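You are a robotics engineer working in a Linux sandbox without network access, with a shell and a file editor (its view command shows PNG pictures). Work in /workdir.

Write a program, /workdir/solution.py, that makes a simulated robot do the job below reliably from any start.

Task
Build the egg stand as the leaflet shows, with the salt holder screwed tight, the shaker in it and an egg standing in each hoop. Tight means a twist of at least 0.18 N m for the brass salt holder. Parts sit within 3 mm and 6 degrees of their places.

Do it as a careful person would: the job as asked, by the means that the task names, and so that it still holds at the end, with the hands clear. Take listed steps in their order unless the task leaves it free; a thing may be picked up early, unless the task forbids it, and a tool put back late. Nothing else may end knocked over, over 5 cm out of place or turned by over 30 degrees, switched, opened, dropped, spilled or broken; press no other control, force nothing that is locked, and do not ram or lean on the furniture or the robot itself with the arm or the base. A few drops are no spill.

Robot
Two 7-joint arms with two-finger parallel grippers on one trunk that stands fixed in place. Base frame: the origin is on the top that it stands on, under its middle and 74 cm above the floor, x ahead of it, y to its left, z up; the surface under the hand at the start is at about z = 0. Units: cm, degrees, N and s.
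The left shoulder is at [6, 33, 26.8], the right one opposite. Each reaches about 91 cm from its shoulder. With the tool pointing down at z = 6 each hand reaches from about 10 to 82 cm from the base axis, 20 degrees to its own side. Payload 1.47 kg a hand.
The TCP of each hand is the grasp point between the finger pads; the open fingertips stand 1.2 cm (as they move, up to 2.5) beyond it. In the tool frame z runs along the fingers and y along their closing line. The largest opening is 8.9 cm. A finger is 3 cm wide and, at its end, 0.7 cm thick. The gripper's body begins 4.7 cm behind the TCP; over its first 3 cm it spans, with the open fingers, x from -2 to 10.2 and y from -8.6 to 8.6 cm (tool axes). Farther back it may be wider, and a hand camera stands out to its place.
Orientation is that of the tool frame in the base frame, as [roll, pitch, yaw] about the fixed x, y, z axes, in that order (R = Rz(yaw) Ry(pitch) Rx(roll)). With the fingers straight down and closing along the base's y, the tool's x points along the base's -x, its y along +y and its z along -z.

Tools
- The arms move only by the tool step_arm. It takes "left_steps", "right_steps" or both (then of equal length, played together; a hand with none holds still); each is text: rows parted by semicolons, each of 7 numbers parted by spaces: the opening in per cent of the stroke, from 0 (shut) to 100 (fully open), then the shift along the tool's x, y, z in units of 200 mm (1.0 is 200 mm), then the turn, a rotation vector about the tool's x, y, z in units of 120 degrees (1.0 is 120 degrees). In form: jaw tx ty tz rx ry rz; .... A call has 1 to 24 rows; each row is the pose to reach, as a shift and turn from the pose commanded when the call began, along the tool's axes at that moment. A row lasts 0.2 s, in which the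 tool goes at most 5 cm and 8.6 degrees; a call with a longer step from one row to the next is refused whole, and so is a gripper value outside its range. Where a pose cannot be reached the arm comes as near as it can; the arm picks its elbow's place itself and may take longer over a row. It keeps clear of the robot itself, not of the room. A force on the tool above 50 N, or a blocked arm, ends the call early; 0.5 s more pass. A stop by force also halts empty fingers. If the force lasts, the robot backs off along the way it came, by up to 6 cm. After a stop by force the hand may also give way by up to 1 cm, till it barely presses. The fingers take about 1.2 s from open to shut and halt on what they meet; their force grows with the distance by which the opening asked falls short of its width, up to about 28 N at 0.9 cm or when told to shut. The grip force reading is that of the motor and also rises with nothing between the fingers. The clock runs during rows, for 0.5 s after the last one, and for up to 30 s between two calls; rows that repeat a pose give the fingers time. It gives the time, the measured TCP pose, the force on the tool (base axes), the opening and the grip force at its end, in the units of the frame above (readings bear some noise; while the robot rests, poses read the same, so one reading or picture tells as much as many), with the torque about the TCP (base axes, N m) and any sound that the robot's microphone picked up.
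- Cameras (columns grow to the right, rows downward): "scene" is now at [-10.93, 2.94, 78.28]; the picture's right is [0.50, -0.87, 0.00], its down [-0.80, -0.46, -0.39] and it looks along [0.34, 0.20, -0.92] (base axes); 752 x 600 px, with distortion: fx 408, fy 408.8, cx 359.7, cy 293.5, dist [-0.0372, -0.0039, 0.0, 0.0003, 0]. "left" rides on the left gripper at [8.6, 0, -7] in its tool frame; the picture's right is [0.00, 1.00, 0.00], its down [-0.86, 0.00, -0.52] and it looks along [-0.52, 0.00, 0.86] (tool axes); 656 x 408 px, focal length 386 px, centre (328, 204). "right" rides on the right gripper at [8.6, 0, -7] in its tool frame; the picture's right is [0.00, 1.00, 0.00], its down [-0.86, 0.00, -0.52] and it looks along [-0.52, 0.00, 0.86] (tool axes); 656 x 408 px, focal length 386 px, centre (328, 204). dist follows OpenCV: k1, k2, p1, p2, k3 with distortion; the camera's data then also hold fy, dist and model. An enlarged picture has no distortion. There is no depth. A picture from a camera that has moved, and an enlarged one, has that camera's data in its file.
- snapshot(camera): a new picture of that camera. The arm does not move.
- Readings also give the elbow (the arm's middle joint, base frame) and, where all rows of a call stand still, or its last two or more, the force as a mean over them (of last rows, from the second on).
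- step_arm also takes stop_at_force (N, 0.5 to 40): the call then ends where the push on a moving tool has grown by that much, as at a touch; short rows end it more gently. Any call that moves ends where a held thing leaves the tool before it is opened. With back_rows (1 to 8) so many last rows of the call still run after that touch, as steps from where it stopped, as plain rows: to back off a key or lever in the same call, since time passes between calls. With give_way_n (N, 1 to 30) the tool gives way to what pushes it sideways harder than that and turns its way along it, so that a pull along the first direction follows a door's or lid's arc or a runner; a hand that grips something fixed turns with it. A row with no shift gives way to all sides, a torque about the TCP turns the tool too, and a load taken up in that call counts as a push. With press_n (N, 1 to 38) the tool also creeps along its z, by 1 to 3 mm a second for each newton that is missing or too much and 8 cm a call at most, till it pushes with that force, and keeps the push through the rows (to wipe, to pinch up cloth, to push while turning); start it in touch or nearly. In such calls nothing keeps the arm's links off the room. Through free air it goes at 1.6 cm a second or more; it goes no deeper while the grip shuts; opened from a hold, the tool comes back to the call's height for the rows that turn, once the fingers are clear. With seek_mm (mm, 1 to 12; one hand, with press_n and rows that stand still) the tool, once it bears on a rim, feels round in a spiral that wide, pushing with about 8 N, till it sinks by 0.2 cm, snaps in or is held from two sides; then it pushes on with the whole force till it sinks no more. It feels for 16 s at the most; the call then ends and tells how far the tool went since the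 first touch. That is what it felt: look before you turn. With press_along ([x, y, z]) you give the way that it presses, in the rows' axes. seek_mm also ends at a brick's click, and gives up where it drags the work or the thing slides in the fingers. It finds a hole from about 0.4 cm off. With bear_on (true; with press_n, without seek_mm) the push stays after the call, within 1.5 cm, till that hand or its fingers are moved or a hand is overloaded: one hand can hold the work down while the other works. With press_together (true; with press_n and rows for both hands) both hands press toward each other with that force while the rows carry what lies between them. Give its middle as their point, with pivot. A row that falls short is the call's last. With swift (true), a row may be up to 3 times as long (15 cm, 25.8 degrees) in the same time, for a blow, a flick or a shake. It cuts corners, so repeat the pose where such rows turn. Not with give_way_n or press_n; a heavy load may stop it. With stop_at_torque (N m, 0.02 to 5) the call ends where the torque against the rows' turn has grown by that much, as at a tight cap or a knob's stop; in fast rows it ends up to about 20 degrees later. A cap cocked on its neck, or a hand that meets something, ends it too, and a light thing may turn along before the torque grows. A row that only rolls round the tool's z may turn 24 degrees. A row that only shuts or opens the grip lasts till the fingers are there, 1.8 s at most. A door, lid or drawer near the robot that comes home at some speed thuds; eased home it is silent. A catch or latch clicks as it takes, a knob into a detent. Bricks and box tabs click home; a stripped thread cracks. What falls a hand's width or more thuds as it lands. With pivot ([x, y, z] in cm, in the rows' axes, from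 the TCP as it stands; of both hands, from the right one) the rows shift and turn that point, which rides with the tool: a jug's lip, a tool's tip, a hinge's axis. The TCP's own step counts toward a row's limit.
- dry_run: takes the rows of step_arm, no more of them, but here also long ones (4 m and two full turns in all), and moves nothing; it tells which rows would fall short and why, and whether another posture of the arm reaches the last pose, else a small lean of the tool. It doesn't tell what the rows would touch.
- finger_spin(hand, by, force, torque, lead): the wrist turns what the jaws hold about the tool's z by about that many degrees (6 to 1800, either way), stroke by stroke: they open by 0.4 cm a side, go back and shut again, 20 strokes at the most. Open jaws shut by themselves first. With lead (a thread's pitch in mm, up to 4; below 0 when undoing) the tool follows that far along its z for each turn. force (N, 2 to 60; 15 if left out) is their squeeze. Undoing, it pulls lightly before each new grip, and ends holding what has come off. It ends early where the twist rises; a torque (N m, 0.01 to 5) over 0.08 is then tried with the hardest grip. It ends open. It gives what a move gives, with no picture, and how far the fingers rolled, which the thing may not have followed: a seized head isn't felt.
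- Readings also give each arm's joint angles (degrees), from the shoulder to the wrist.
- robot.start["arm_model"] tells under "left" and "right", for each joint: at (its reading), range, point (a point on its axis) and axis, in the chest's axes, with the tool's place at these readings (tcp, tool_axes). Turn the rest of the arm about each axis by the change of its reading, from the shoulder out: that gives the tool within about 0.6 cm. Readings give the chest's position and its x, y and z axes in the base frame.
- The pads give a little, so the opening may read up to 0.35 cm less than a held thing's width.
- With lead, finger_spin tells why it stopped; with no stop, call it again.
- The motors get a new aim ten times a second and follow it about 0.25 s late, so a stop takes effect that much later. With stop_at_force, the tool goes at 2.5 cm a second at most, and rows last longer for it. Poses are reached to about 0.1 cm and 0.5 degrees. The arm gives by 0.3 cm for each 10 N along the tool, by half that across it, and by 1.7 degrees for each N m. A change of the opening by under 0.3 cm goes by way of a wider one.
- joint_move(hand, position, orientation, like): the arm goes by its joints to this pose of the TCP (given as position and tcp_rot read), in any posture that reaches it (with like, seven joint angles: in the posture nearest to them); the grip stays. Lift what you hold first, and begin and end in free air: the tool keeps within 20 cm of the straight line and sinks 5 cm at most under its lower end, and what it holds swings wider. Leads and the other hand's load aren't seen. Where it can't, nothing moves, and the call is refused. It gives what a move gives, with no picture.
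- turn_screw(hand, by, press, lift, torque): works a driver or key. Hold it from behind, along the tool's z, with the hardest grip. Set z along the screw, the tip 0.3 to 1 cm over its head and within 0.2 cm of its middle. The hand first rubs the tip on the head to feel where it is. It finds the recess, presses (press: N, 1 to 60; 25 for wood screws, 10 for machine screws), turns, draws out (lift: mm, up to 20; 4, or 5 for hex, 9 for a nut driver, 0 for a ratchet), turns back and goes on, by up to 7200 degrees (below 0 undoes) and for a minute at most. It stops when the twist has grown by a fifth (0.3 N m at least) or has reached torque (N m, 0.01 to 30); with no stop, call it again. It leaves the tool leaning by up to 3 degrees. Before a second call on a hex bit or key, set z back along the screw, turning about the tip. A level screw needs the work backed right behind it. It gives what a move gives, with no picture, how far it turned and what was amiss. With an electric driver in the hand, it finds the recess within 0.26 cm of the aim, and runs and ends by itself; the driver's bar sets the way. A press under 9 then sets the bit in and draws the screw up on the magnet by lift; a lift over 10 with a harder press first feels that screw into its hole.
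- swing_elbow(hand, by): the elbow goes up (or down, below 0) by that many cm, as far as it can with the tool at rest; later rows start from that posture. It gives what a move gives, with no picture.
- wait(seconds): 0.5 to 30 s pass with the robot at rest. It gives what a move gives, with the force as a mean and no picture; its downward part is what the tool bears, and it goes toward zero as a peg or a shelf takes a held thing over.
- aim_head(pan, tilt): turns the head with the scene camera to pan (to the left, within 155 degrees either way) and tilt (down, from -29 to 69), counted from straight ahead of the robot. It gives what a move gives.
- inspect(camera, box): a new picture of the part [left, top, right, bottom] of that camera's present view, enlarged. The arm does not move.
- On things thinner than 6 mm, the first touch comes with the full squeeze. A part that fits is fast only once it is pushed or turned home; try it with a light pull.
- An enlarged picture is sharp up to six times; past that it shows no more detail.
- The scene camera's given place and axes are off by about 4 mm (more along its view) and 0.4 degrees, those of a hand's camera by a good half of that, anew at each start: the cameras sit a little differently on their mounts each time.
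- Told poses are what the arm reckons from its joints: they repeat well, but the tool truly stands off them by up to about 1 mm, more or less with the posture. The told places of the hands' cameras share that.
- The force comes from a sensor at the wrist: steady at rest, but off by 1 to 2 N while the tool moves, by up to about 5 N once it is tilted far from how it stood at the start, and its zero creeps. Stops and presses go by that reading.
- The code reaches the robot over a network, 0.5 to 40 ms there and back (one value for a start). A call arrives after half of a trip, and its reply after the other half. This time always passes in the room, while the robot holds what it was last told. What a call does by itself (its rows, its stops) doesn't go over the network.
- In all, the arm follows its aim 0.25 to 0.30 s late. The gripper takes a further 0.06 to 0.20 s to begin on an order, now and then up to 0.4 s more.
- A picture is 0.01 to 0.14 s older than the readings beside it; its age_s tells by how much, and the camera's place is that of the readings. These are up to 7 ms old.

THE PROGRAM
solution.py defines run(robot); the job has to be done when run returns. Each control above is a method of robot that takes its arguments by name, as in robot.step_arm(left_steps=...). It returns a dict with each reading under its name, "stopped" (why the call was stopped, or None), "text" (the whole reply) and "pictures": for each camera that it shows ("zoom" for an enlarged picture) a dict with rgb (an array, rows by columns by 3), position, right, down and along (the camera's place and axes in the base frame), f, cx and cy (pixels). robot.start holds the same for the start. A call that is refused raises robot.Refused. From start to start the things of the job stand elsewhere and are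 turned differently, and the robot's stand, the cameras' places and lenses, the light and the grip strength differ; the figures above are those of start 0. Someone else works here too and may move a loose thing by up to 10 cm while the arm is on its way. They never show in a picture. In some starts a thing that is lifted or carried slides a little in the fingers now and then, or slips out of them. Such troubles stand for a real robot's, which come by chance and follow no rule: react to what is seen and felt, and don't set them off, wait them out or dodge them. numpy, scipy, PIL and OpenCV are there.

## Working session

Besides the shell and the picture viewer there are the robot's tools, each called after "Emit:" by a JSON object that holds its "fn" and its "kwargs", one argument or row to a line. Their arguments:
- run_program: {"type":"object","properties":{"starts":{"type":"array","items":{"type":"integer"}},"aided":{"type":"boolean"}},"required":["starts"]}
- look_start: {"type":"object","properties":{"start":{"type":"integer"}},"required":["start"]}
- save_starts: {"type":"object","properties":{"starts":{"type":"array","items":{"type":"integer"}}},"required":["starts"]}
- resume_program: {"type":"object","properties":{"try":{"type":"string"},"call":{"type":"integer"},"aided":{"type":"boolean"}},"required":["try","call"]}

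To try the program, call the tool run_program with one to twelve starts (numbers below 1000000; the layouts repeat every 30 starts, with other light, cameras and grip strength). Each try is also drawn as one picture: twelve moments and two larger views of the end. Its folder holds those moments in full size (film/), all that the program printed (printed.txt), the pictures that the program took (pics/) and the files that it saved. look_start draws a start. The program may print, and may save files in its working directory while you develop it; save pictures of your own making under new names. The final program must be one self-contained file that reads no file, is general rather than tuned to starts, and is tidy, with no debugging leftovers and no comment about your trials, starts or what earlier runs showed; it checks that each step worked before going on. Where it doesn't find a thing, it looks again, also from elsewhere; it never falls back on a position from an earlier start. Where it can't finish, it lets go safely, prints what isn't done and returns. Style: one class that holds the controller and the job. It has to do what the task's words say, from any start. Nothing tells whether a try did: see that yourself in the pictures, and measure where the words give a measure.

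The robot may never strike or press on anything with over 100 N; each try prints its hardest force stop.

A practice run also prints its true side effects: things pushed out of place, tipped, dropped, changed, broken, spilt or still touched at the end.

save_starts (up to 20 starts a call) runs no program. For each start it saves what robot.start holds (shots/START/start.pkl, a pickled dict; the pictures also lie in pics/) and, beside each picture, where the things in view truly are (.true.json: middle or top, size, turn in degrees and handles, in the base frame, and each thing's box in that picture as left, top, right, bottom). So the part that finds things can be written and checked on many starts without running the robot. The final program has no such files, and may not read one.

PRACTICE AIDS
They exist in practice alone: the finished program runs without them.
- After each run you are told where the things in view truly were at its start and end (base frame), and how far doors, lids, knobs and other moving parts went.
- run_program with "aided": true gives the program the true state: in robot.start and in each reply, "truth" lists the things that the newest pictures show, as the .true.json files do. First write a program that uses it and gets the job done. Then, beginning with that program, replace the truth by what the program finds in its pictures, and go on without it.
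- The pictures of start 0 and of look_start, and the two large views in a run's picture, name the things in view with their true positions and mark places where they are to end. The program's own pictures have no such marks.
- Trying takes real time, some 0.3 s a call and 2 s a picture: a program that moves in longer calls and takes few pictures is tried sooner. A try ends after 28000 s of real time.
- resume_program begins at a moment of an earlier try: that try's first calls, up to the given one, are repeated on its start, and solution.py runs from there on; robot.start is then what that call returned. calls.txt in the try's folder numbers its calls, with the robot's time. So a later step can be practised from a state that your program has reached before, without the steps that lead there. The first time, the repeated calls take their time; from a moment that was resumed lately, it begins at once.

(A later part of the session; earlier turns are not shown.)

View /workdir/view/m0.png

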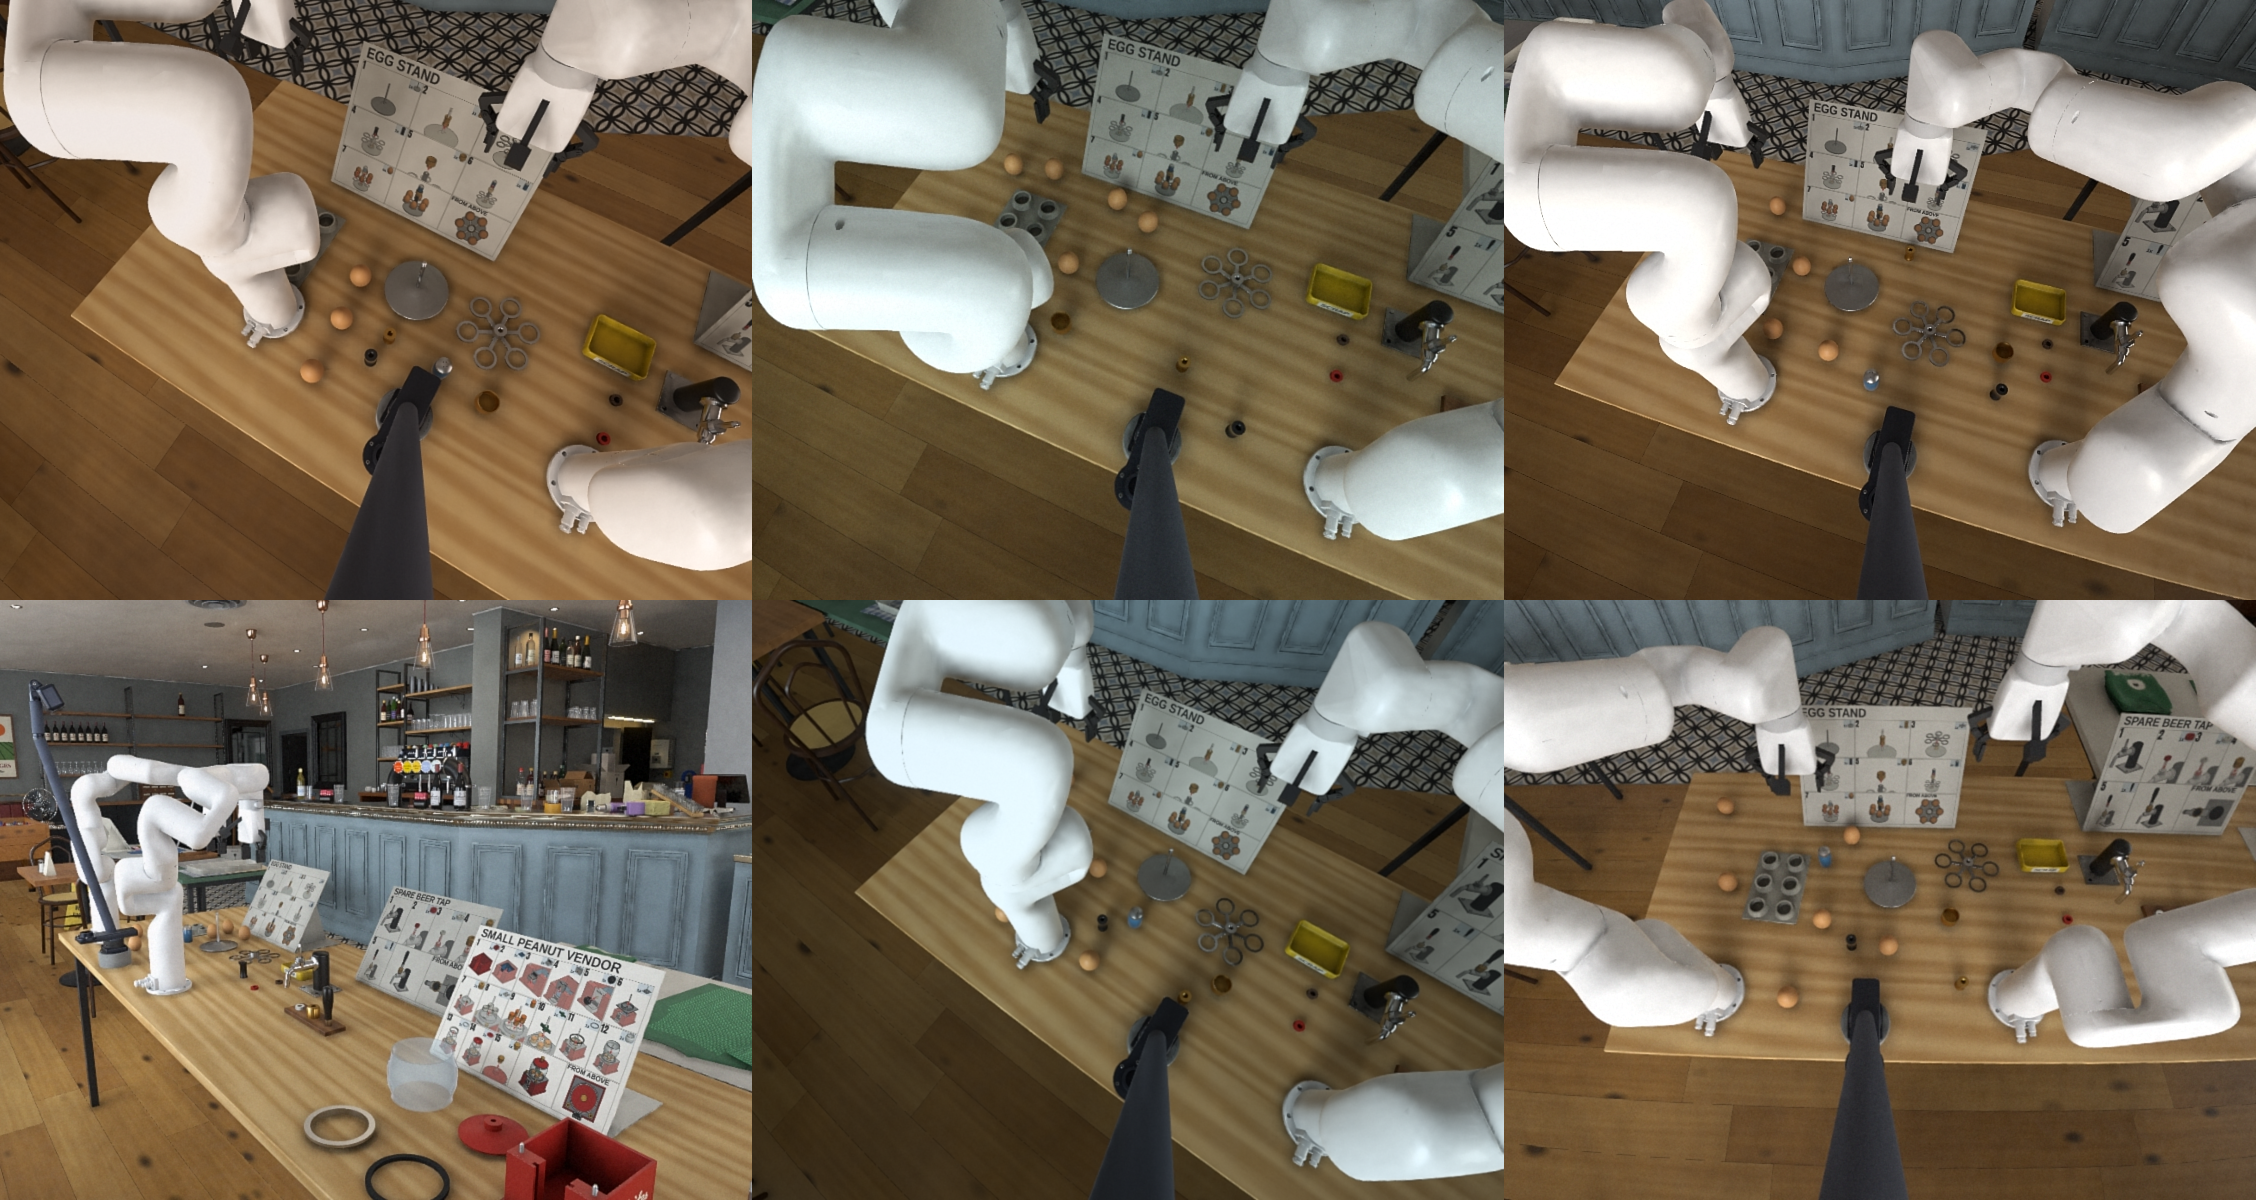

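View /workdir/view/m1.png

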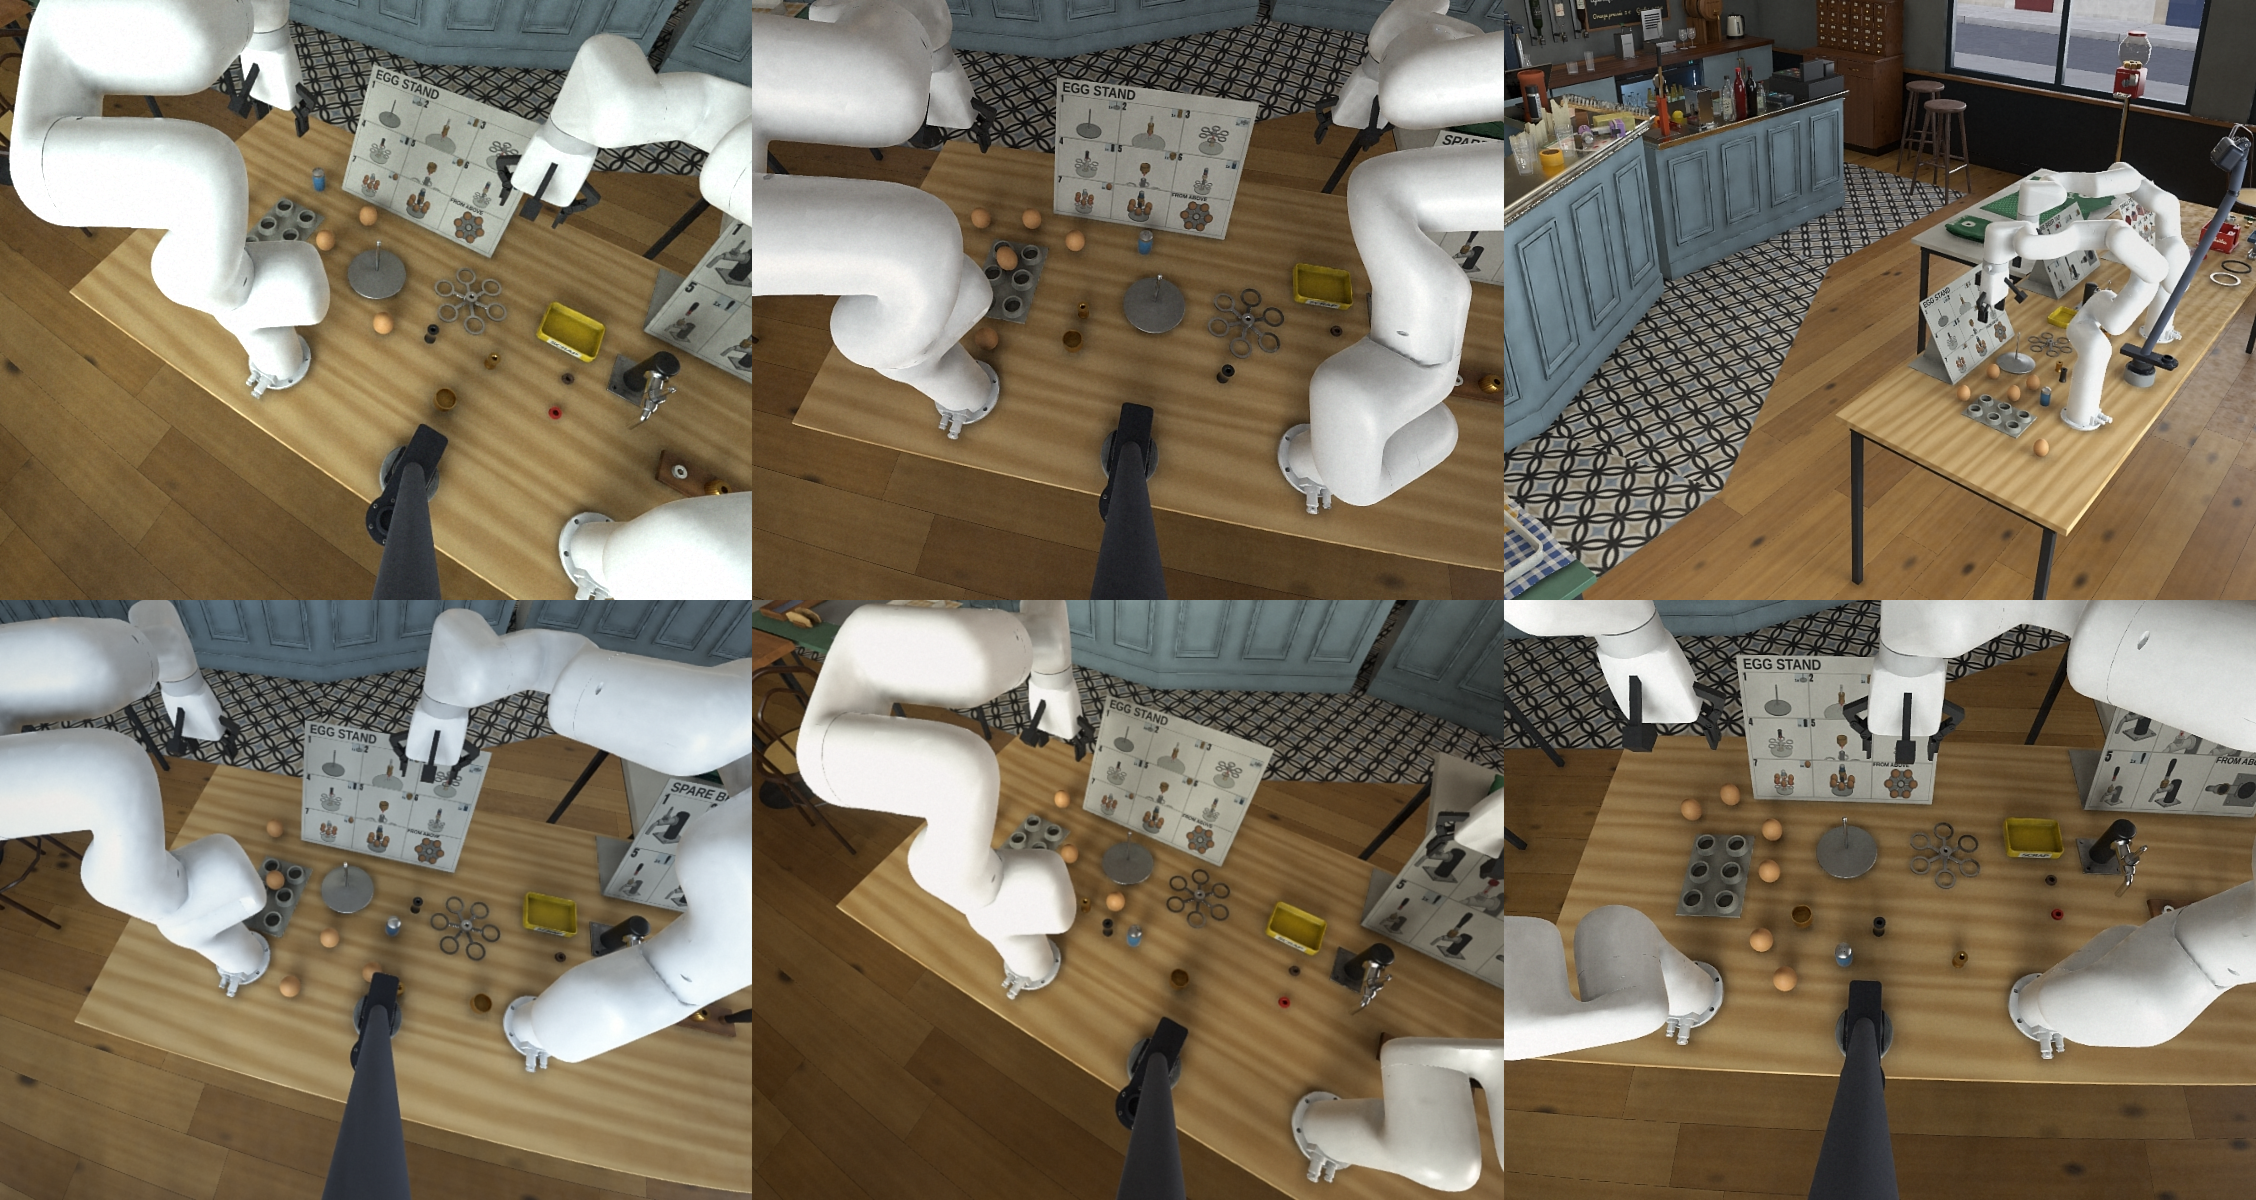

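View /workdir/view/m2.png

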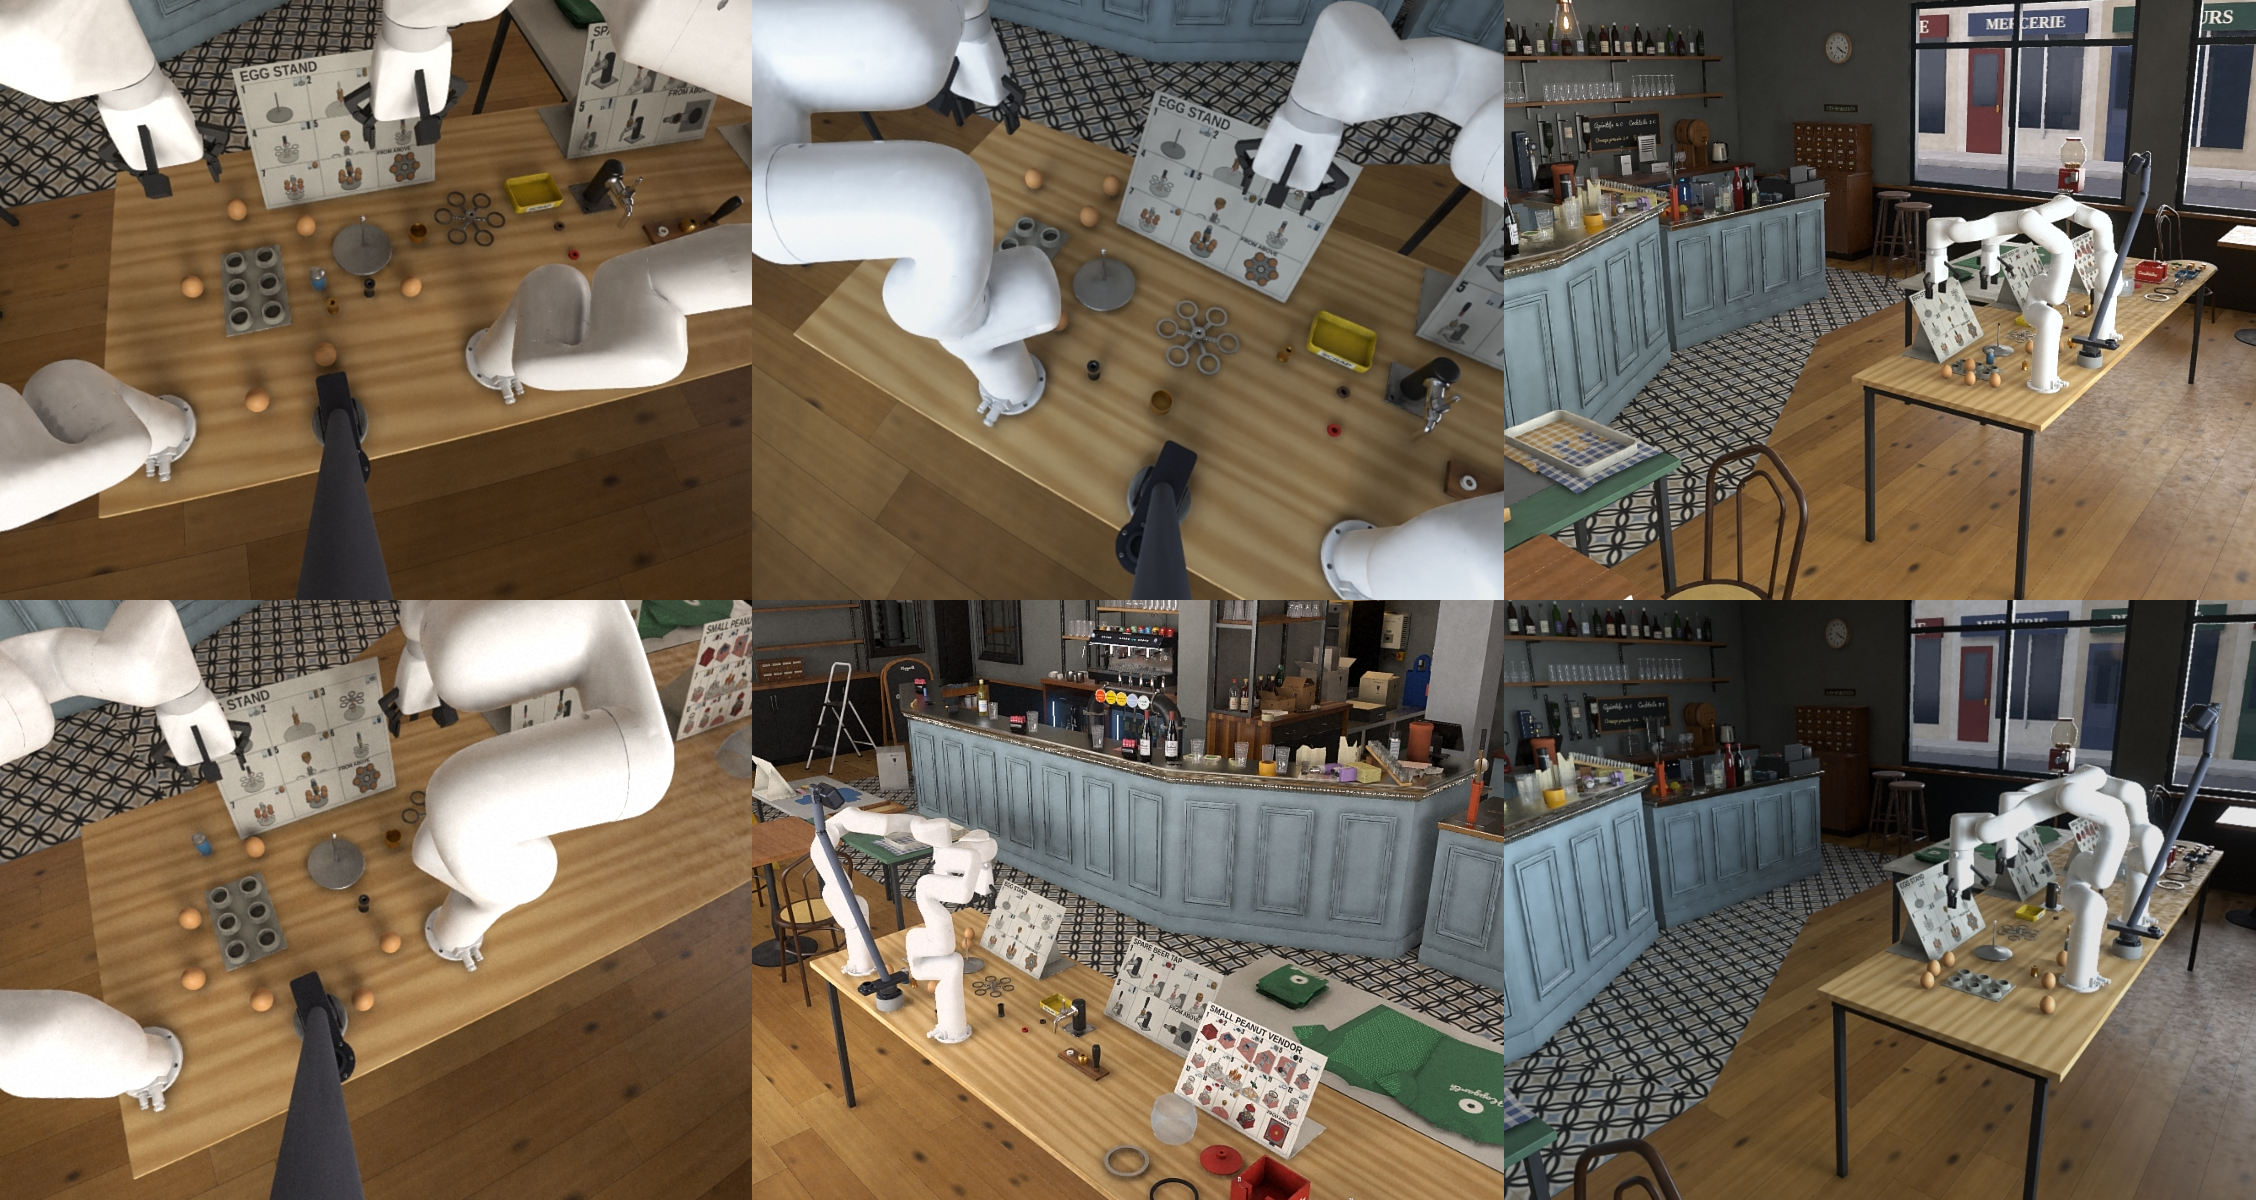

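```bash
cd /workdir; cat > solution.py <<'EOF'
import numpy as np
from PIL import Image
def run(robot):
    print([m for m in dir(robot) if not m.startswith('_')])
    print(robot.start.get('truth'))
    r=robot.inspect(camera='scene', box=[295,70,515,245])
    print(r['text'])
    z=r['pictures']['zoom']; print({k:(v if k!='rgb' else v.shape) for k,v in z.items()})
    for i,b in enumerate([[300,85,410,165],[400,90,510,170],[298,145,408,225],[390,155,500,240]]):
        r=robot.inspect(camera='scene', box=b)
    r=robot.inspect(camera='scene', box=[300,260,540,400])
    print(r.keys())
EOF
```

```text
(no output)
```

Emit:
{"fn": "run_program", "kwargs": {
  "starts": [7],
  "aided": true
}}

```text
start 7: the program ran to its end; ended at 0 s after 6 calls; force stops 0; side effects: none; picture: runs/003_start7/film.png
truly, at the start (base frame, cm): egg stand foot middle [31.8, 0.0, 6.5], turned 114.0 degrees; short brass stem middle [26.9, 14.5, 1.7], turned 71.0 degrees; egg carrier middle [31.6, -20.0, 0.9], turned -8.0 degrees; long black stem middle [18.4, -15.8, 2.3], turned -45.0 degrees; blue salt shaker middle [46.0, 4.3, 3.2], turned -62.0 degrees; boiled egg middle [43.5, 20.2, 2.9], turned -33.0 degrees; boiled egg middle [35.7, 34.0, 3.0], turned 4.0 degrees; boiled egg middle [16.4, 32.1, 2.9], turned 33.0 degrees; boiled egg middle [45.7, 43.9, 2.9], turned -91.0 degrees; boiled egg middle [47.8, 31.8, 2.9], turned -76.0 degrees; brass salt holder middle [19.4, 14.9, 1.8], turned -175.0 degrees; pulp egg flat middle [32.1, 33.1, 0.9], turned -90.0 degrees; yellow scrap tray middle [43.0, -36.0, 1.3], turned -90.0 degrees; worn brown seal middle [33.0, -39.0, 0.4], turned -90.0 degrees; beer tap leaflet middle [61.9, -71.0, 13.3], turned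 -90.0 degrees; egg stand leaflet middle [61.9, 7.0, 13.3], turned -90.0 degrees
truly, at the end (base frame, cm): egg stand foot middle [31.8, 0.0, 6.5], turned 114.0 degrees; short brass stem middle [26.9, 14.5, 1.7], turned 71.0 degrees; egg carrier middle [31.6, -20.0, 0.9], turned -8.0 degrees; long black stem middle [18.4, -15.8, 2.3], turned -45.0 degrees; blue salt shaker middle [46.0, 4.3, 3.2], turned -62.0 degrees; boiled egg middle [43.5, 20.2, 2.9], turned -33.0 degrees; boiled egg middle [35.7, 34.0, 3.0], turned 4.0 degrees; boiled egg middle [16.4, 32.1, 2.9], turned 33.0 degrees; boiled egg middle [45.7, 43.9, 2.9], turned -91.0 degrees; boiled egg middle [47.8, 31.8, 2.9], turned -76.0 degrees; brass salt holder middle [19.4, 14.9, 1.8], turned -175.0 degrees; pulp egg flat middle [32.1, 33.1, 0.9], turned -90.0 degrees; yellow scrap tray middle [43.0, -36.0, 1.3], turned -90.0 degrees; worn brown seal middle [33.0, -39.0, 0.4], turned -90.0 degrees; beer tap leaflet middle [61.9, -71.0, 13.3], turned -90.0 degrees; egg stand leaflet middle [61.9, 7.0, 13.3], turned -90.0 degrees
8, 0.0, 6.5], 'size': [13.5, 13.5, 12.9], 'yaw': 114.0, 'tilt': 0, 'foot_top_z': [0.0, 12.9]}, {'name': 'short brass stem', 'centre': [26.9, 14.5, 1.7], 'size': [2.3, 2.3, 3.4], 'yaw': 71.0, 'tilt': 0, 'foot_top_z': [0.0, 3.4]}, {'name': 'egg carrier', 'centre': [31.6, -20.0, 0.9], 'size': [16.9, 15.2, 1.8], 'yaw': -8.0, 'tilt': 0, 'foot_top_z': [0.0, 1.8]}, {'name': 'long black stem', 'centre': [18.4, -15.8, 2.3], 'size': [2.3, 2.3, 4.6], 'yaw': -45.0, 'tilt': 0, 'foot_top_z': [0.0, 4.6]}, {'name': 'blue salt shaker', 'centre': [46.0, 4.3, 3.2], 'size': [3.2, 3.2, 6.3], 'yaw': -62.0, 'tilt': 0, 'foot_top_z': [0.0, 6.3]}, {'name': 'boiled egg', 'centre': [43.5, 20.2, 2.9], 'size':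 [4.4, 4.4, 5.7], 'yaw': -33.0, 'tilt': 0, 'foot_top_z': [0.0, 5.7]}, {'name': 'boiled egg', 'centre': [35.7, 34.0, 3.0], 'size': [4.4, 4.4, 5.7], 'yaw': 4.0, 'tilt': 40, 'foot_top_z': [-1.1, 7.1]}, {'name': 'boiled egg', 'centre': [16.4, 32.1, 2.9], 'size': [4.4, 4.4, 5.7], 'yaw': 33.0, 'tilt': 0, 'foot_top_z': [0.0, 5.7]}, {'name': 'boiled egg', 'centre': [45.7, 43.9, 2.9], 'size': [4.4, 4.4, 5.7], 'yaw': -91.0, 'tilt': 0, 'foot_top_z': [0.0, 5.7]}, {'name': 'boiled egg', 'centre': [47.8, 31.8, 2.9], 'size': [4.4, 4.4, 5.7], 'yaw': -76.0, 'tilt': 0, 'foot_top_z': [0.0, 5.7]}, {'name': 'brass salt holder', 'centre': [19.4, 14.9, 1.8], 'size': [4.1, 4.1, 3.6], 'yaw': -175.0, 'tilt': 0, 'foot_top_z': [0.0, 3.6]}, {'name': 'pulp egg flat', 'centre': [32.1, 33.1, 0.9], 'size': [13.6, 20.0, 1.8], 'yaw': -90.0, 'tilt': 0, 'foot_top_z': [0.0, 1.8]}, {'name': 'yellow scrap tray', 'centre': [43.0, -36.0, 1.3], 'size': [12.0, 9.0, 2.6], 'yaw': -90.0, 'tilt': 0, 'foot_top_z': [0.0, 2.6]}, {'name': 'worn brown seal', 'centre': [33.0, -39.0, 0.4], 'size': [2.2, 2.2, 0.8], 'yaw': -90.0, 'tilt': 0, 'foot_top_z': [0.0, 0.8]}, {'name': 'beer tap leaflet', 'centre': [61.9, -71.0, 13.3], 'size': [42.0, 19.3, 26.5], 'yaw': -90.0, 'tilt': 0, 'foot_top_z': [0.0, 26.5]}, {'name': 'egg stand leaflet', 'centre': [61.9, 7.0, 13.3], 'size': [42.0, 19.3, 26.5], 'yaw': -90.0, 'tilt': 0, 'foot_top_z': [0.0, 26.5]}]
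3.35 times; it has an f, cx and cy of its own
{'position': array([-9.54,  1.27, 78.9 ]), 'right': array([ 0.1932, -0.9812,  0.    ]), 'down': array([-0.8603, -0.1694, -0.4808]), 'along': array([ 0.4717,  0.0929, -0.8768]), 'f': 1363.5, 'cx': 220.7, 'cy': 761.6, 'age_s': 0.042, 'rgb': (599, 752, 3)}
dict_keys(['stopped', 'text', '3.11 times; it has an f, cx and cy of its own', 'truth', 'pictures'])
```

```bash
cd /workdir; ls -R runs/003_start7; head -c 700 runs/003_start7/printed.txt; cat runs/003_start7/calls.txt
```

```text
runs/003_start7:
calls.txt
film
film.png
pics
printed.txt
solution.py

runs/003_start7/film:
00_0s.png
01_0s.png
02_0s.png
03_0s.png
04_0s.png
05_0s.png
06_0s.png
07_0s.png
08_0s.png
09_0s.png
10_0s.png
11_0s.png

runs/003_start7/pics:
000_left.json
000_left.png
000_right.json
000_right.png
000_scene.json
000_scene.png
001_zoom.json
001_zoom.png
002_zoom.json
002_zoom.png
003_zoom.json
003_zoom.png
004_zoom.json
004_zoom.png
005_zoom.json
005_zoom.png
006_zoom.json
006_zoom.png
['Refused', 'start']
[{'name': 'egg stand foot', 'centre': [31.8, 0.0, 6.5], 'size': [13.5, 13.5, 12.9], 'yaw': 114.0, 'tilt': 0, 'foot_top_z': [0.0, 12.9]}, {'name': 'short brass stem', 'centre': [26.9, 14.5, 1.7], 'size': [2.3, 2.3, 3.4], 'yaw': 71.0, 'tilt': 0, 'foot_top_z': [0.0, 3.4]}, {'name': 'egg carrier', 'centre': [31.6, -20.0, 0.9], 'size': [16.9, 15.2, 1.8], 'yaw': -8.0, 'tilt': 0, 'foot_top_z': [0.0, 1.8]}, {'name': 'long black stem', 'centre': [18.4, -15.8, 2.3], 'size': [2.3, 2.3, 4.6], 'yaw': -45.0, 'tilt': 0, 'foot_top_z': [0.0, 4.6]}, {'name': 'blue salt shaker', 'centre': [46.0, 4.3, 3.2], 'size': [3.2, 3.2, 6.3], 'yaw': -62.0, 'tilt': 0, 'foot_top_z': [0.0, 6.3]}, {'name'1 0.0 s inspect
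2 0.1 s inspect
3 0.1 s inspect
4 0.1 s inspect
5 0.1 s inspect
6 0.1 s inspect
```

View /workdir/runs/003_start7/pics/001_zoom.png

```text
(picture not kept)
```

```bash
cd /workdir; python3 -c "
from PIL import Image
W=Image.new('RGB',(752*2,560*2))
for i in range(4):
    W.paste(Image.open(f'runs/003_start7/pics/00{i+2}_zoom.png'),((i%2)*752,(i//2)*560))
W.save('view/a.png')"
```

```text
(no output)
```

View /workdir/view/a.png

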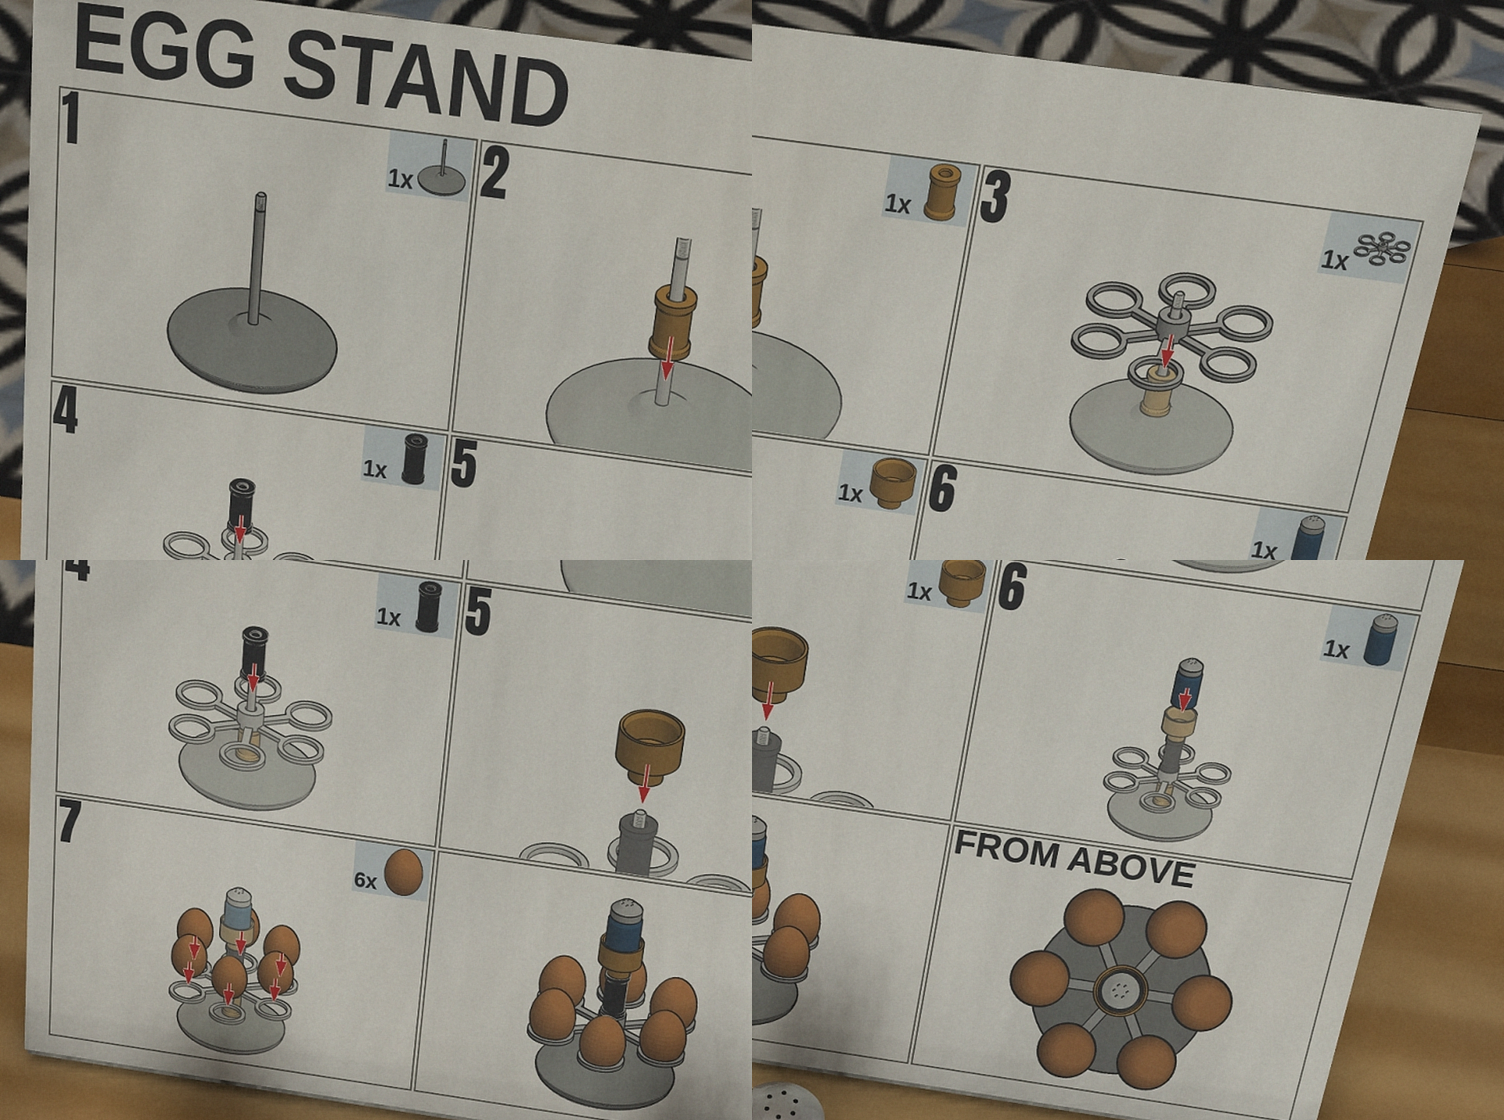

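View /workdir/runs/003_start7/film.png

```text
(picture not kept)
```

```bash
cd /workdir; mkdir -p dev; cat > dev/base.py <<'EOF'
import math, time, pickle
import numpy as np
from scipy.spatial.transform import Rotation as Rot
SH={'left':np.array([6,33.]),'right':np.array([6,-33.])}
def Rz(a): return Rot.from_euler('z',a,degrees=True).as_matrix()
def Ry(a): return Rot.from_euler('y',a,degrees=True).as_matrix()
R0=np.diag([-1.,1,-1])
def tool(yaw,tilt=0): # tilt>0: fingers point back toward the camera side (camera looks more steeply down)
    return Rz(yaw)@Ry(tilt)@R0
class Dev:
    def __init__(s,robot):
        s.r=robot; s.last=dict(robot.start); s.jaw={'left':100,'right':100}
    def upd(s,r):
        s.last.update(r); return r
    def pose(s,h):
        return np.array(s.last[h+'_position']),Rot.from_euler('xyz',s.last[h+'_tcp_rot'],degrees=True).as_matrix()
    def rows(s,h,way,jaw,step=4.5,turn=8):
        p0,Rr=s.pose(h); out=[]; p,R=p0,Rr
        for (p1,R1) in way:
            p1=np.array(p1,float); rv=Rot.from_matrix(R.T@R1).as_rotvec()
            n=max(1,math.ceil(np.linalg.norm(p1-p)/step),math.ceil(np.degrees(np.linalg.norm(rv))/turn))
            for i in range(1,n+1):
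                out.append((p+(p1-p)*i/n,R@Rot.from_rotvec(rv*i/n).as_matrix()))
            p,R=p1,R1
        return out
    def text(s,h,poses,jaw):
        p0,Rr=s.pose(h); L=[]
        for p,R in poses:
            t=Rr.T@(p-p0)/20; rv=np.degrees(Rot.from_matrix(Rr.T@R).as_rotvec())/120
            L.append(' '.join(f'{v:.5f}' for v in [jaw,*t,*rv]))
        return '; '.join(L)
    def go(s,h,way,jaw=None,step=4.5,turn=8,hold=0,**kw):
        if jaw is not None: s.jaw[h]=jaw
        poses=s.rows(h,way,s.jaw[h],step,turn); poses+=[poses[-1]]*hold
        while poses:
            r=s.upd(s.r.step_arm(**{h+'_steps':s.text(h,poses[:20],s.jaw[h])},**kw)); poses=poses[20:]
            if r['stopped']: print('STOP',r['stopped']); break
        return r
    def true(s,name):
        return [t for t in s.r.start['truth'] if t['name']==name]
def look_pose(target,yaw,elev,dist):
    R=tool(yaw,elev-58.9)
    along=R@np.array([-0.5165,0,0.8563])
    cam=np.array(target)-along*dist
    return cam-R@np.array([8.6,0,-7]),R
EOF
cat dev/base.py > solution.py; cat >> solution.py <<'EOF'
def run(robot):
    d=Dev(robot)
    t0=time.time()
    r=d.go('left',[([30,45,40],tool(-30))]); print(r['text'], list(r['pictures']), time.time()-t0)
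    t0=time.time()
    r=d.go('right',[([30,-10,40],tool(0,31))]); print(r['text'], list(r['pictures']), time.time()-t0)
    t0=time.time()
    r=robot.snapshot(camera='right'); print(r['text'],time.time()-t0)
    r=robot.dry_run(right_steps='100 0 0 1.2 0 0 0; 100 0 0 1.2 0 0 1.0; 100 0 0 1.2 0 0 -1.0; 100 3 0 0 0 0 0'); print(r)
    r=d.go('left',[([30,40,40],tool(-30,31))]);r=robot.snapshot(camera='left')
    r=d.upd(robot.wait(seconds=1)); print(r['text'])
EOF
```

```text
(no output)
```

Emit:
{"fn": "run_program", "kwargs": {
  "starts": [11]
}}

```text
start 11: the program ran to its end; ended at 6 s after 7 calls; force stops 0; side effects: none; picture: runs/004_start11/film.png
truly, at the start (base frame, cm): egg stand foot middle [38.4, 5.2, 6.5], turned -172.0 degrees; short brass stem middle [14.3, -17.9, 1.7], turned 173.0 degrees; egg carrier middle [38.7, -16.4, 0.9], turned 59.0 degrees; long black stem middle [20.2, -2.2, 2.3], turned 25.0 degrees; blue salt shaker middle [14.1, 4.4, 3.2], turned 147.0 degrees; boiled egg middle [46.9, 41.1, 2.9], turned -27.0 degrees; boiled egg middle [9.1, 15.0, 2.9], turned 34.0 degrees; boiled egg middle [16.5, 20.5, 2.9], turned -81.0 degrees; boiled egg middle [42.1, 21.8, 2.9], turned 76.0 degrees; boiled egg middle [51.5, 32.9, 2.9], turned -133.0 degrees; boiled egg middle [31.7, 21.0, 2.9], turned 69.0 degrees; brass salt holder middle [21.8, 13.1, 1.8], turned 121.0 degrees; egg stand leaflet middle [61.9, 7.0, 13.3], turned -90.0 degrees; pulp egg flat middle [32.0, 33.0, 0.9], turned -90.0 degrees; yellow scrap tray middle [43.0, -36.0, 1.3], turned -90.0 degrees
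truly, at the end (base frame, cm): egg stand foot middle [38.4, 5.2, 6.5], turned -172.0 degrees; short brass stem middle [14.3, -17.9, 1.7], turned 173.0 degrees; egg carrier middle [38.7, -16.4, 0.9], turned 59.0 degrees; long black stem middle [20.2, -2.2, 2.3], turned 25.0 degrees; blue salt shaker middle [14.1, 4.4, 3.2], turned 147.0 degrees; boiled egg middle [46.9, 41.1, 2.9], turned -27.0 degrees; boiled egg middle [9.1, 15.0, 2.9], turned 34.0 degrees; boiled egg middle [16.5, 20.5, 2.9], turned -81.0 degrees; boiled egg middle [42.1, 21.8, 2.9], turned 76.0 degrees; boiled egg middle [51.5, 32.9, 2.9], turned -133.0 degrees; boiled egg middle [31.7, 21.0, 2.9], turned 69.0 degrees; brass salt holder middle [21.8, 13.1, 1.8], turned 121.0 degrees; pulp egg flat middle [32.0, 33.0, 0.9], turned -90.0 degrees
.05, 0.06, 0.0]
right_width: 8.88
right_finger_force: 0.0
right_joint angles: [36.4, -8.0, 4.4, 112.6, 0.6, 75.4, -139.2]
right_elbow: [6.6, -32.0, 56.5]
left joints allow a turn about the tool's z of: [30.0, -360.0]
chest position: [0.0, -0.01, 26.82]
chest axes: [[1.0, 0.0, 0.0], [0.0, 1.0, 0.0], [0.0, 0.0, 1.0]]
head pan, tilt: [2.2, 63.9] [] 2.045888900756836
time: 3.0
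left_position: [29.96, 45.02, 39.97]
left_tcp_rot: [-179.8, 0.0, 150.2]
left_force: [0.0, -0.1, -0.1]
left_moment: [0.01, 0.0, 0.0]
left_width: 8.88
left_finger_force: 0.1
left_joint angles: [75.6, -73.9, -33.0, 115.2, -41.2, 127.6, -172.6]
left_elbow: [2.1, 59.81, 39.09]
right_position: [30.05, -9.96, 39.95]
right_tcp_rot: [180.0, -30.9, -180.0]
right_force: [0.4, -1.1, -1.3]
right_moment: [0.13, 0.18, -0.08]
right_width: 8.88
right_finger_force: 0.1
right_joint angles: [33.0, -5.8, -2.0, 95.6, 16.9, 116.3, -145.0]
right_elbow: [8.0, -31.93, 56.5]
right joints allow a turn about the tool's z of: [320.0, -30.0]
chest position: [0.0, -0.01, 26.82]
chest axes: [[1.0, 0.0, 0.0], [0.0, 1.0, 0.0], [0.0, 0.0, 1.0]]
head pan, tilt: [2.2, 63.9] [] 1.6105942726135254
taken 1.6911959648132324
{'stopped': None, 'text': 'right hand would fall short: row 3, 4 (row 3: joint 2, 7 at its end (1 is at the shoulder); short by 0.1 cm and 3.0 degrees; no clear posture reaches the last pose from here; it does with the tool turned by [9.0, 11.0, -5.0] degrees about the base axes)', 'right hand would fall short': 'row 3, 4 (row 3: joint 2, 7 at its end (1 is at the shoulder); short by 0.1 cm and 3.0 degrees; no clear posture reaches the last pose from here; it does with the tool turned by [9.0, 11.0, -5.0] degrees about the base axes)', 'pictures': {}}
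time: 6.0
left_position: [29.99, 39.99, 40.04]
left_tcp_rot: [179.8, -30.8, 150.1]
left_force: [0.6, 0.8, 0.3]
left_mean force: [0.67, 0.77, 0.38]
left_moment: [-0.11, 0.07, 0.07]
left_width: 8.88
left_finger_force: 0.1
left_joint angles: [98.9, -59.3, -47.9, 103.4, -31.9, 145.5, -155.5]
left_elbow: [13.49, 55.48, 44.8]
right_position: [30.06, -9.98, 40.04]
right_tcp_rot: [-179.9, -31.1, -180.0]
right_force: [-0.1, -0.5, -1.1]
right_mean force: [0.04, -0.68, -0.9]
right_moment: [0.06, 0.12, -0.03]
right_width: 8.88
right_finger_force: 0.1
right_joint angles: [33.0, -5.5, -2.1, 95.2, 17.0, 116.7, -144.9]
right_elbow: [8.09, -31.9, 56.5]
chest position: [0.0, -0.01, 26.82]
chest axes: [[1.0, 0.0, 0.0], [0.0, 1.0, 0.0], [0.0, 0.0, 1.0]]
head pan, tilt: [2.2, 63.9]
```

```bash
cd /workdir; cat > dev/mont.py <<'EOF'
import sys
from PIL import Image
out=sys.argv[1]; cols=int(sys.argv[2]); sc=float(sys.argv[3]); fs=sys.argv[4:]
ims=[Image.open(f).convert('RGB') for f in fs]
ims=[i.resize((int(i.width*sc),int(i.height*sc)),Image.LANCZOS) if sc!=1 else i for i in ims]
w=max(i.width for i in ims);h=max(i.height for i in ims)
W=Image.new('RGB',(w*cols,h*((len(ims)+cols-1)//cols)))
for k,i in enumerate(ims): W.paste(i,((k%cols)*w,(k//cols)*h))
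W.save(out)
EOF
ls runs/004_start11/pics; python3 dev/mont.py view/a.png 2 1 runs/004_start11/pics/00[1-9]*.png
```

```text
000_left.json
000_left.png
000_right.json
000_right.png
000_scene.json
000_scene.png
003_right.json
003_right.png
006_left.json
006_left.png
```

View /workdir/view/a.png

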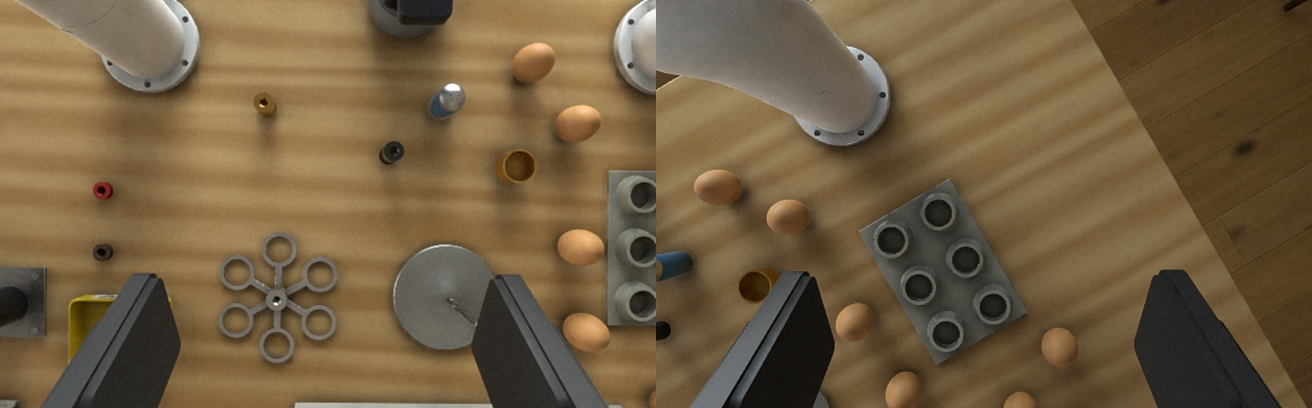

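```bash
cd /workdir; cat >> dev/base.py <<'EOF'
def wrap(a): return (a+180)%360-180
def az(h,p):
    v=np.array(p[:2])-SH[h]; return math.degrees(math.atan2(v[1],v[0]))
def yaw_tilt(R):
    y=R[:,1]; yaw=math.degrees(math.atan2(-y[0],y[1])); M=Rz(-yaw)@R@R0.T
    return yaw, math.degrees(math.atan2(M[0,2],M[0,0]))
def fly(d,h,p,R,jaw=None,zsafe=30):
    p0,Ra=d.pose(h); y0,t0=yaw_tilt(Ra); y1,t1=yaw_tilt(R); p=np.array(p,float)
    w0=p0-Ra[:,2]*22; w1=p-R[:,2]*22
    q0=d.last[h+'_joint angles'][6]*(1 if h=='left' else -1); q1=wrap(y1-az(h,w1)+180)
    want=wrap(az(h,w1)-az(h,w0))+q1-q0; dy=wrap(y1-y0); dy+=360*round((want-dy)/360)
    a=p0.copy(); a[2]=max(a[2],zsafe); b=p.copy(); b[2]=max(b[2],zsafe)
    way=[(a,Ra)]; n=max(1,int(abs(dy)/8)+1,int(np.linalg.norm(b-a)/4.5)+1)
    for i in range(1,n+1): way.append((a+(b-a)*i/n,tool(y0+dy*i/n,t0+(t1-t0)*i/n)))
    way.append((p,R))
    r=d.go(h,way,jaw)
    pp,RR=d.pose(h); print('fly',h,np.round(p,1),round(y1),round(t1),'err',np.round(pp-p,2),round(np.degrees(Rot.from_matrix(RR.T@R).magnitude()),1),r[h+'_joint angles'],r[h+'_elbow'])
    return r
def project(pic,P):
    v=np.asarray(P,float)-pic['position']; z=v@pic['along']
    return np.stack([pic['cx']+pic['f']*(v@pic['right'])/z,pic['cy']+pic['f']*(v@pic['down'])/z],-1)
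def campose(d,h):
    p,R=d.pose(h)
    return dict(position=p+R@[8.6,0,-7],right=R[:,1],down=R@[-0.8563,0,-0.5165],along=R@[-0.5165,0,0.8563],f=385.8,cx=328,cy=204)
def zoom(d,h,P,rad):
    c=campose(d,h); u,v=project(c,P); s=rad*c['f']/((np.array(P)-c['position'])@c['along'])
    return d.r.inspect(camera=h,box=[int(max(0,u-s*1.6)),int(max(0,v-s)),int(min(656,u+s*1.6)),int(min(408,v+s))])
EOF
cat dev/base.py > solution.py; cat >> solution.py <<'EOF'
def run(robot):
    d=Dev(robot)
    fly(d,'left',[35,50,35],tool(90))
    def views(h,name,k,yaw,rad,els=(30,90),dist=24,dz=0):
        c=np.array(d.true(name)[k]['centre'])+[0,0,dz]
        for el in els:
            p,R=look_pose(c,yaw,el,dist); fly(d,h,p,R,zsafe=25)
            r=zoom(d,h,c,rad); print(name,el,r['pictures']['zoom']['rgb'].shape)
    views('right','short brass stem',0,-170,2.6)
    views('right','egg carrier',0,-30,9,dist=28)
    views('right','egg carrier',0,-30,3,els=(35,90),dist=22)
    views('right','long black stem',0,-200,3.0)
    views('right','egg stand foot',0,-0,8,els=(30,),dist=32)
    views('right','egg stand foot',0,-0,1.8,els=(25,90),dist=18,dz=5.5)
    views('right','egg stand foot',0,-0,3,els=(30,),dist=26,dz=-5)
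    fly(d,'right',[35,-40,35],tool(-90))
    views('left','brass salt holder',0,150,2.8,els=(25,90),dist=26)
    views('left','blue salt shaker',0,170,4,els=(30,),dist=28)
    views('left','boiled egg',3,90,3.5,els=(25,),dist=30)
EOF
```

```text
(no output)
```

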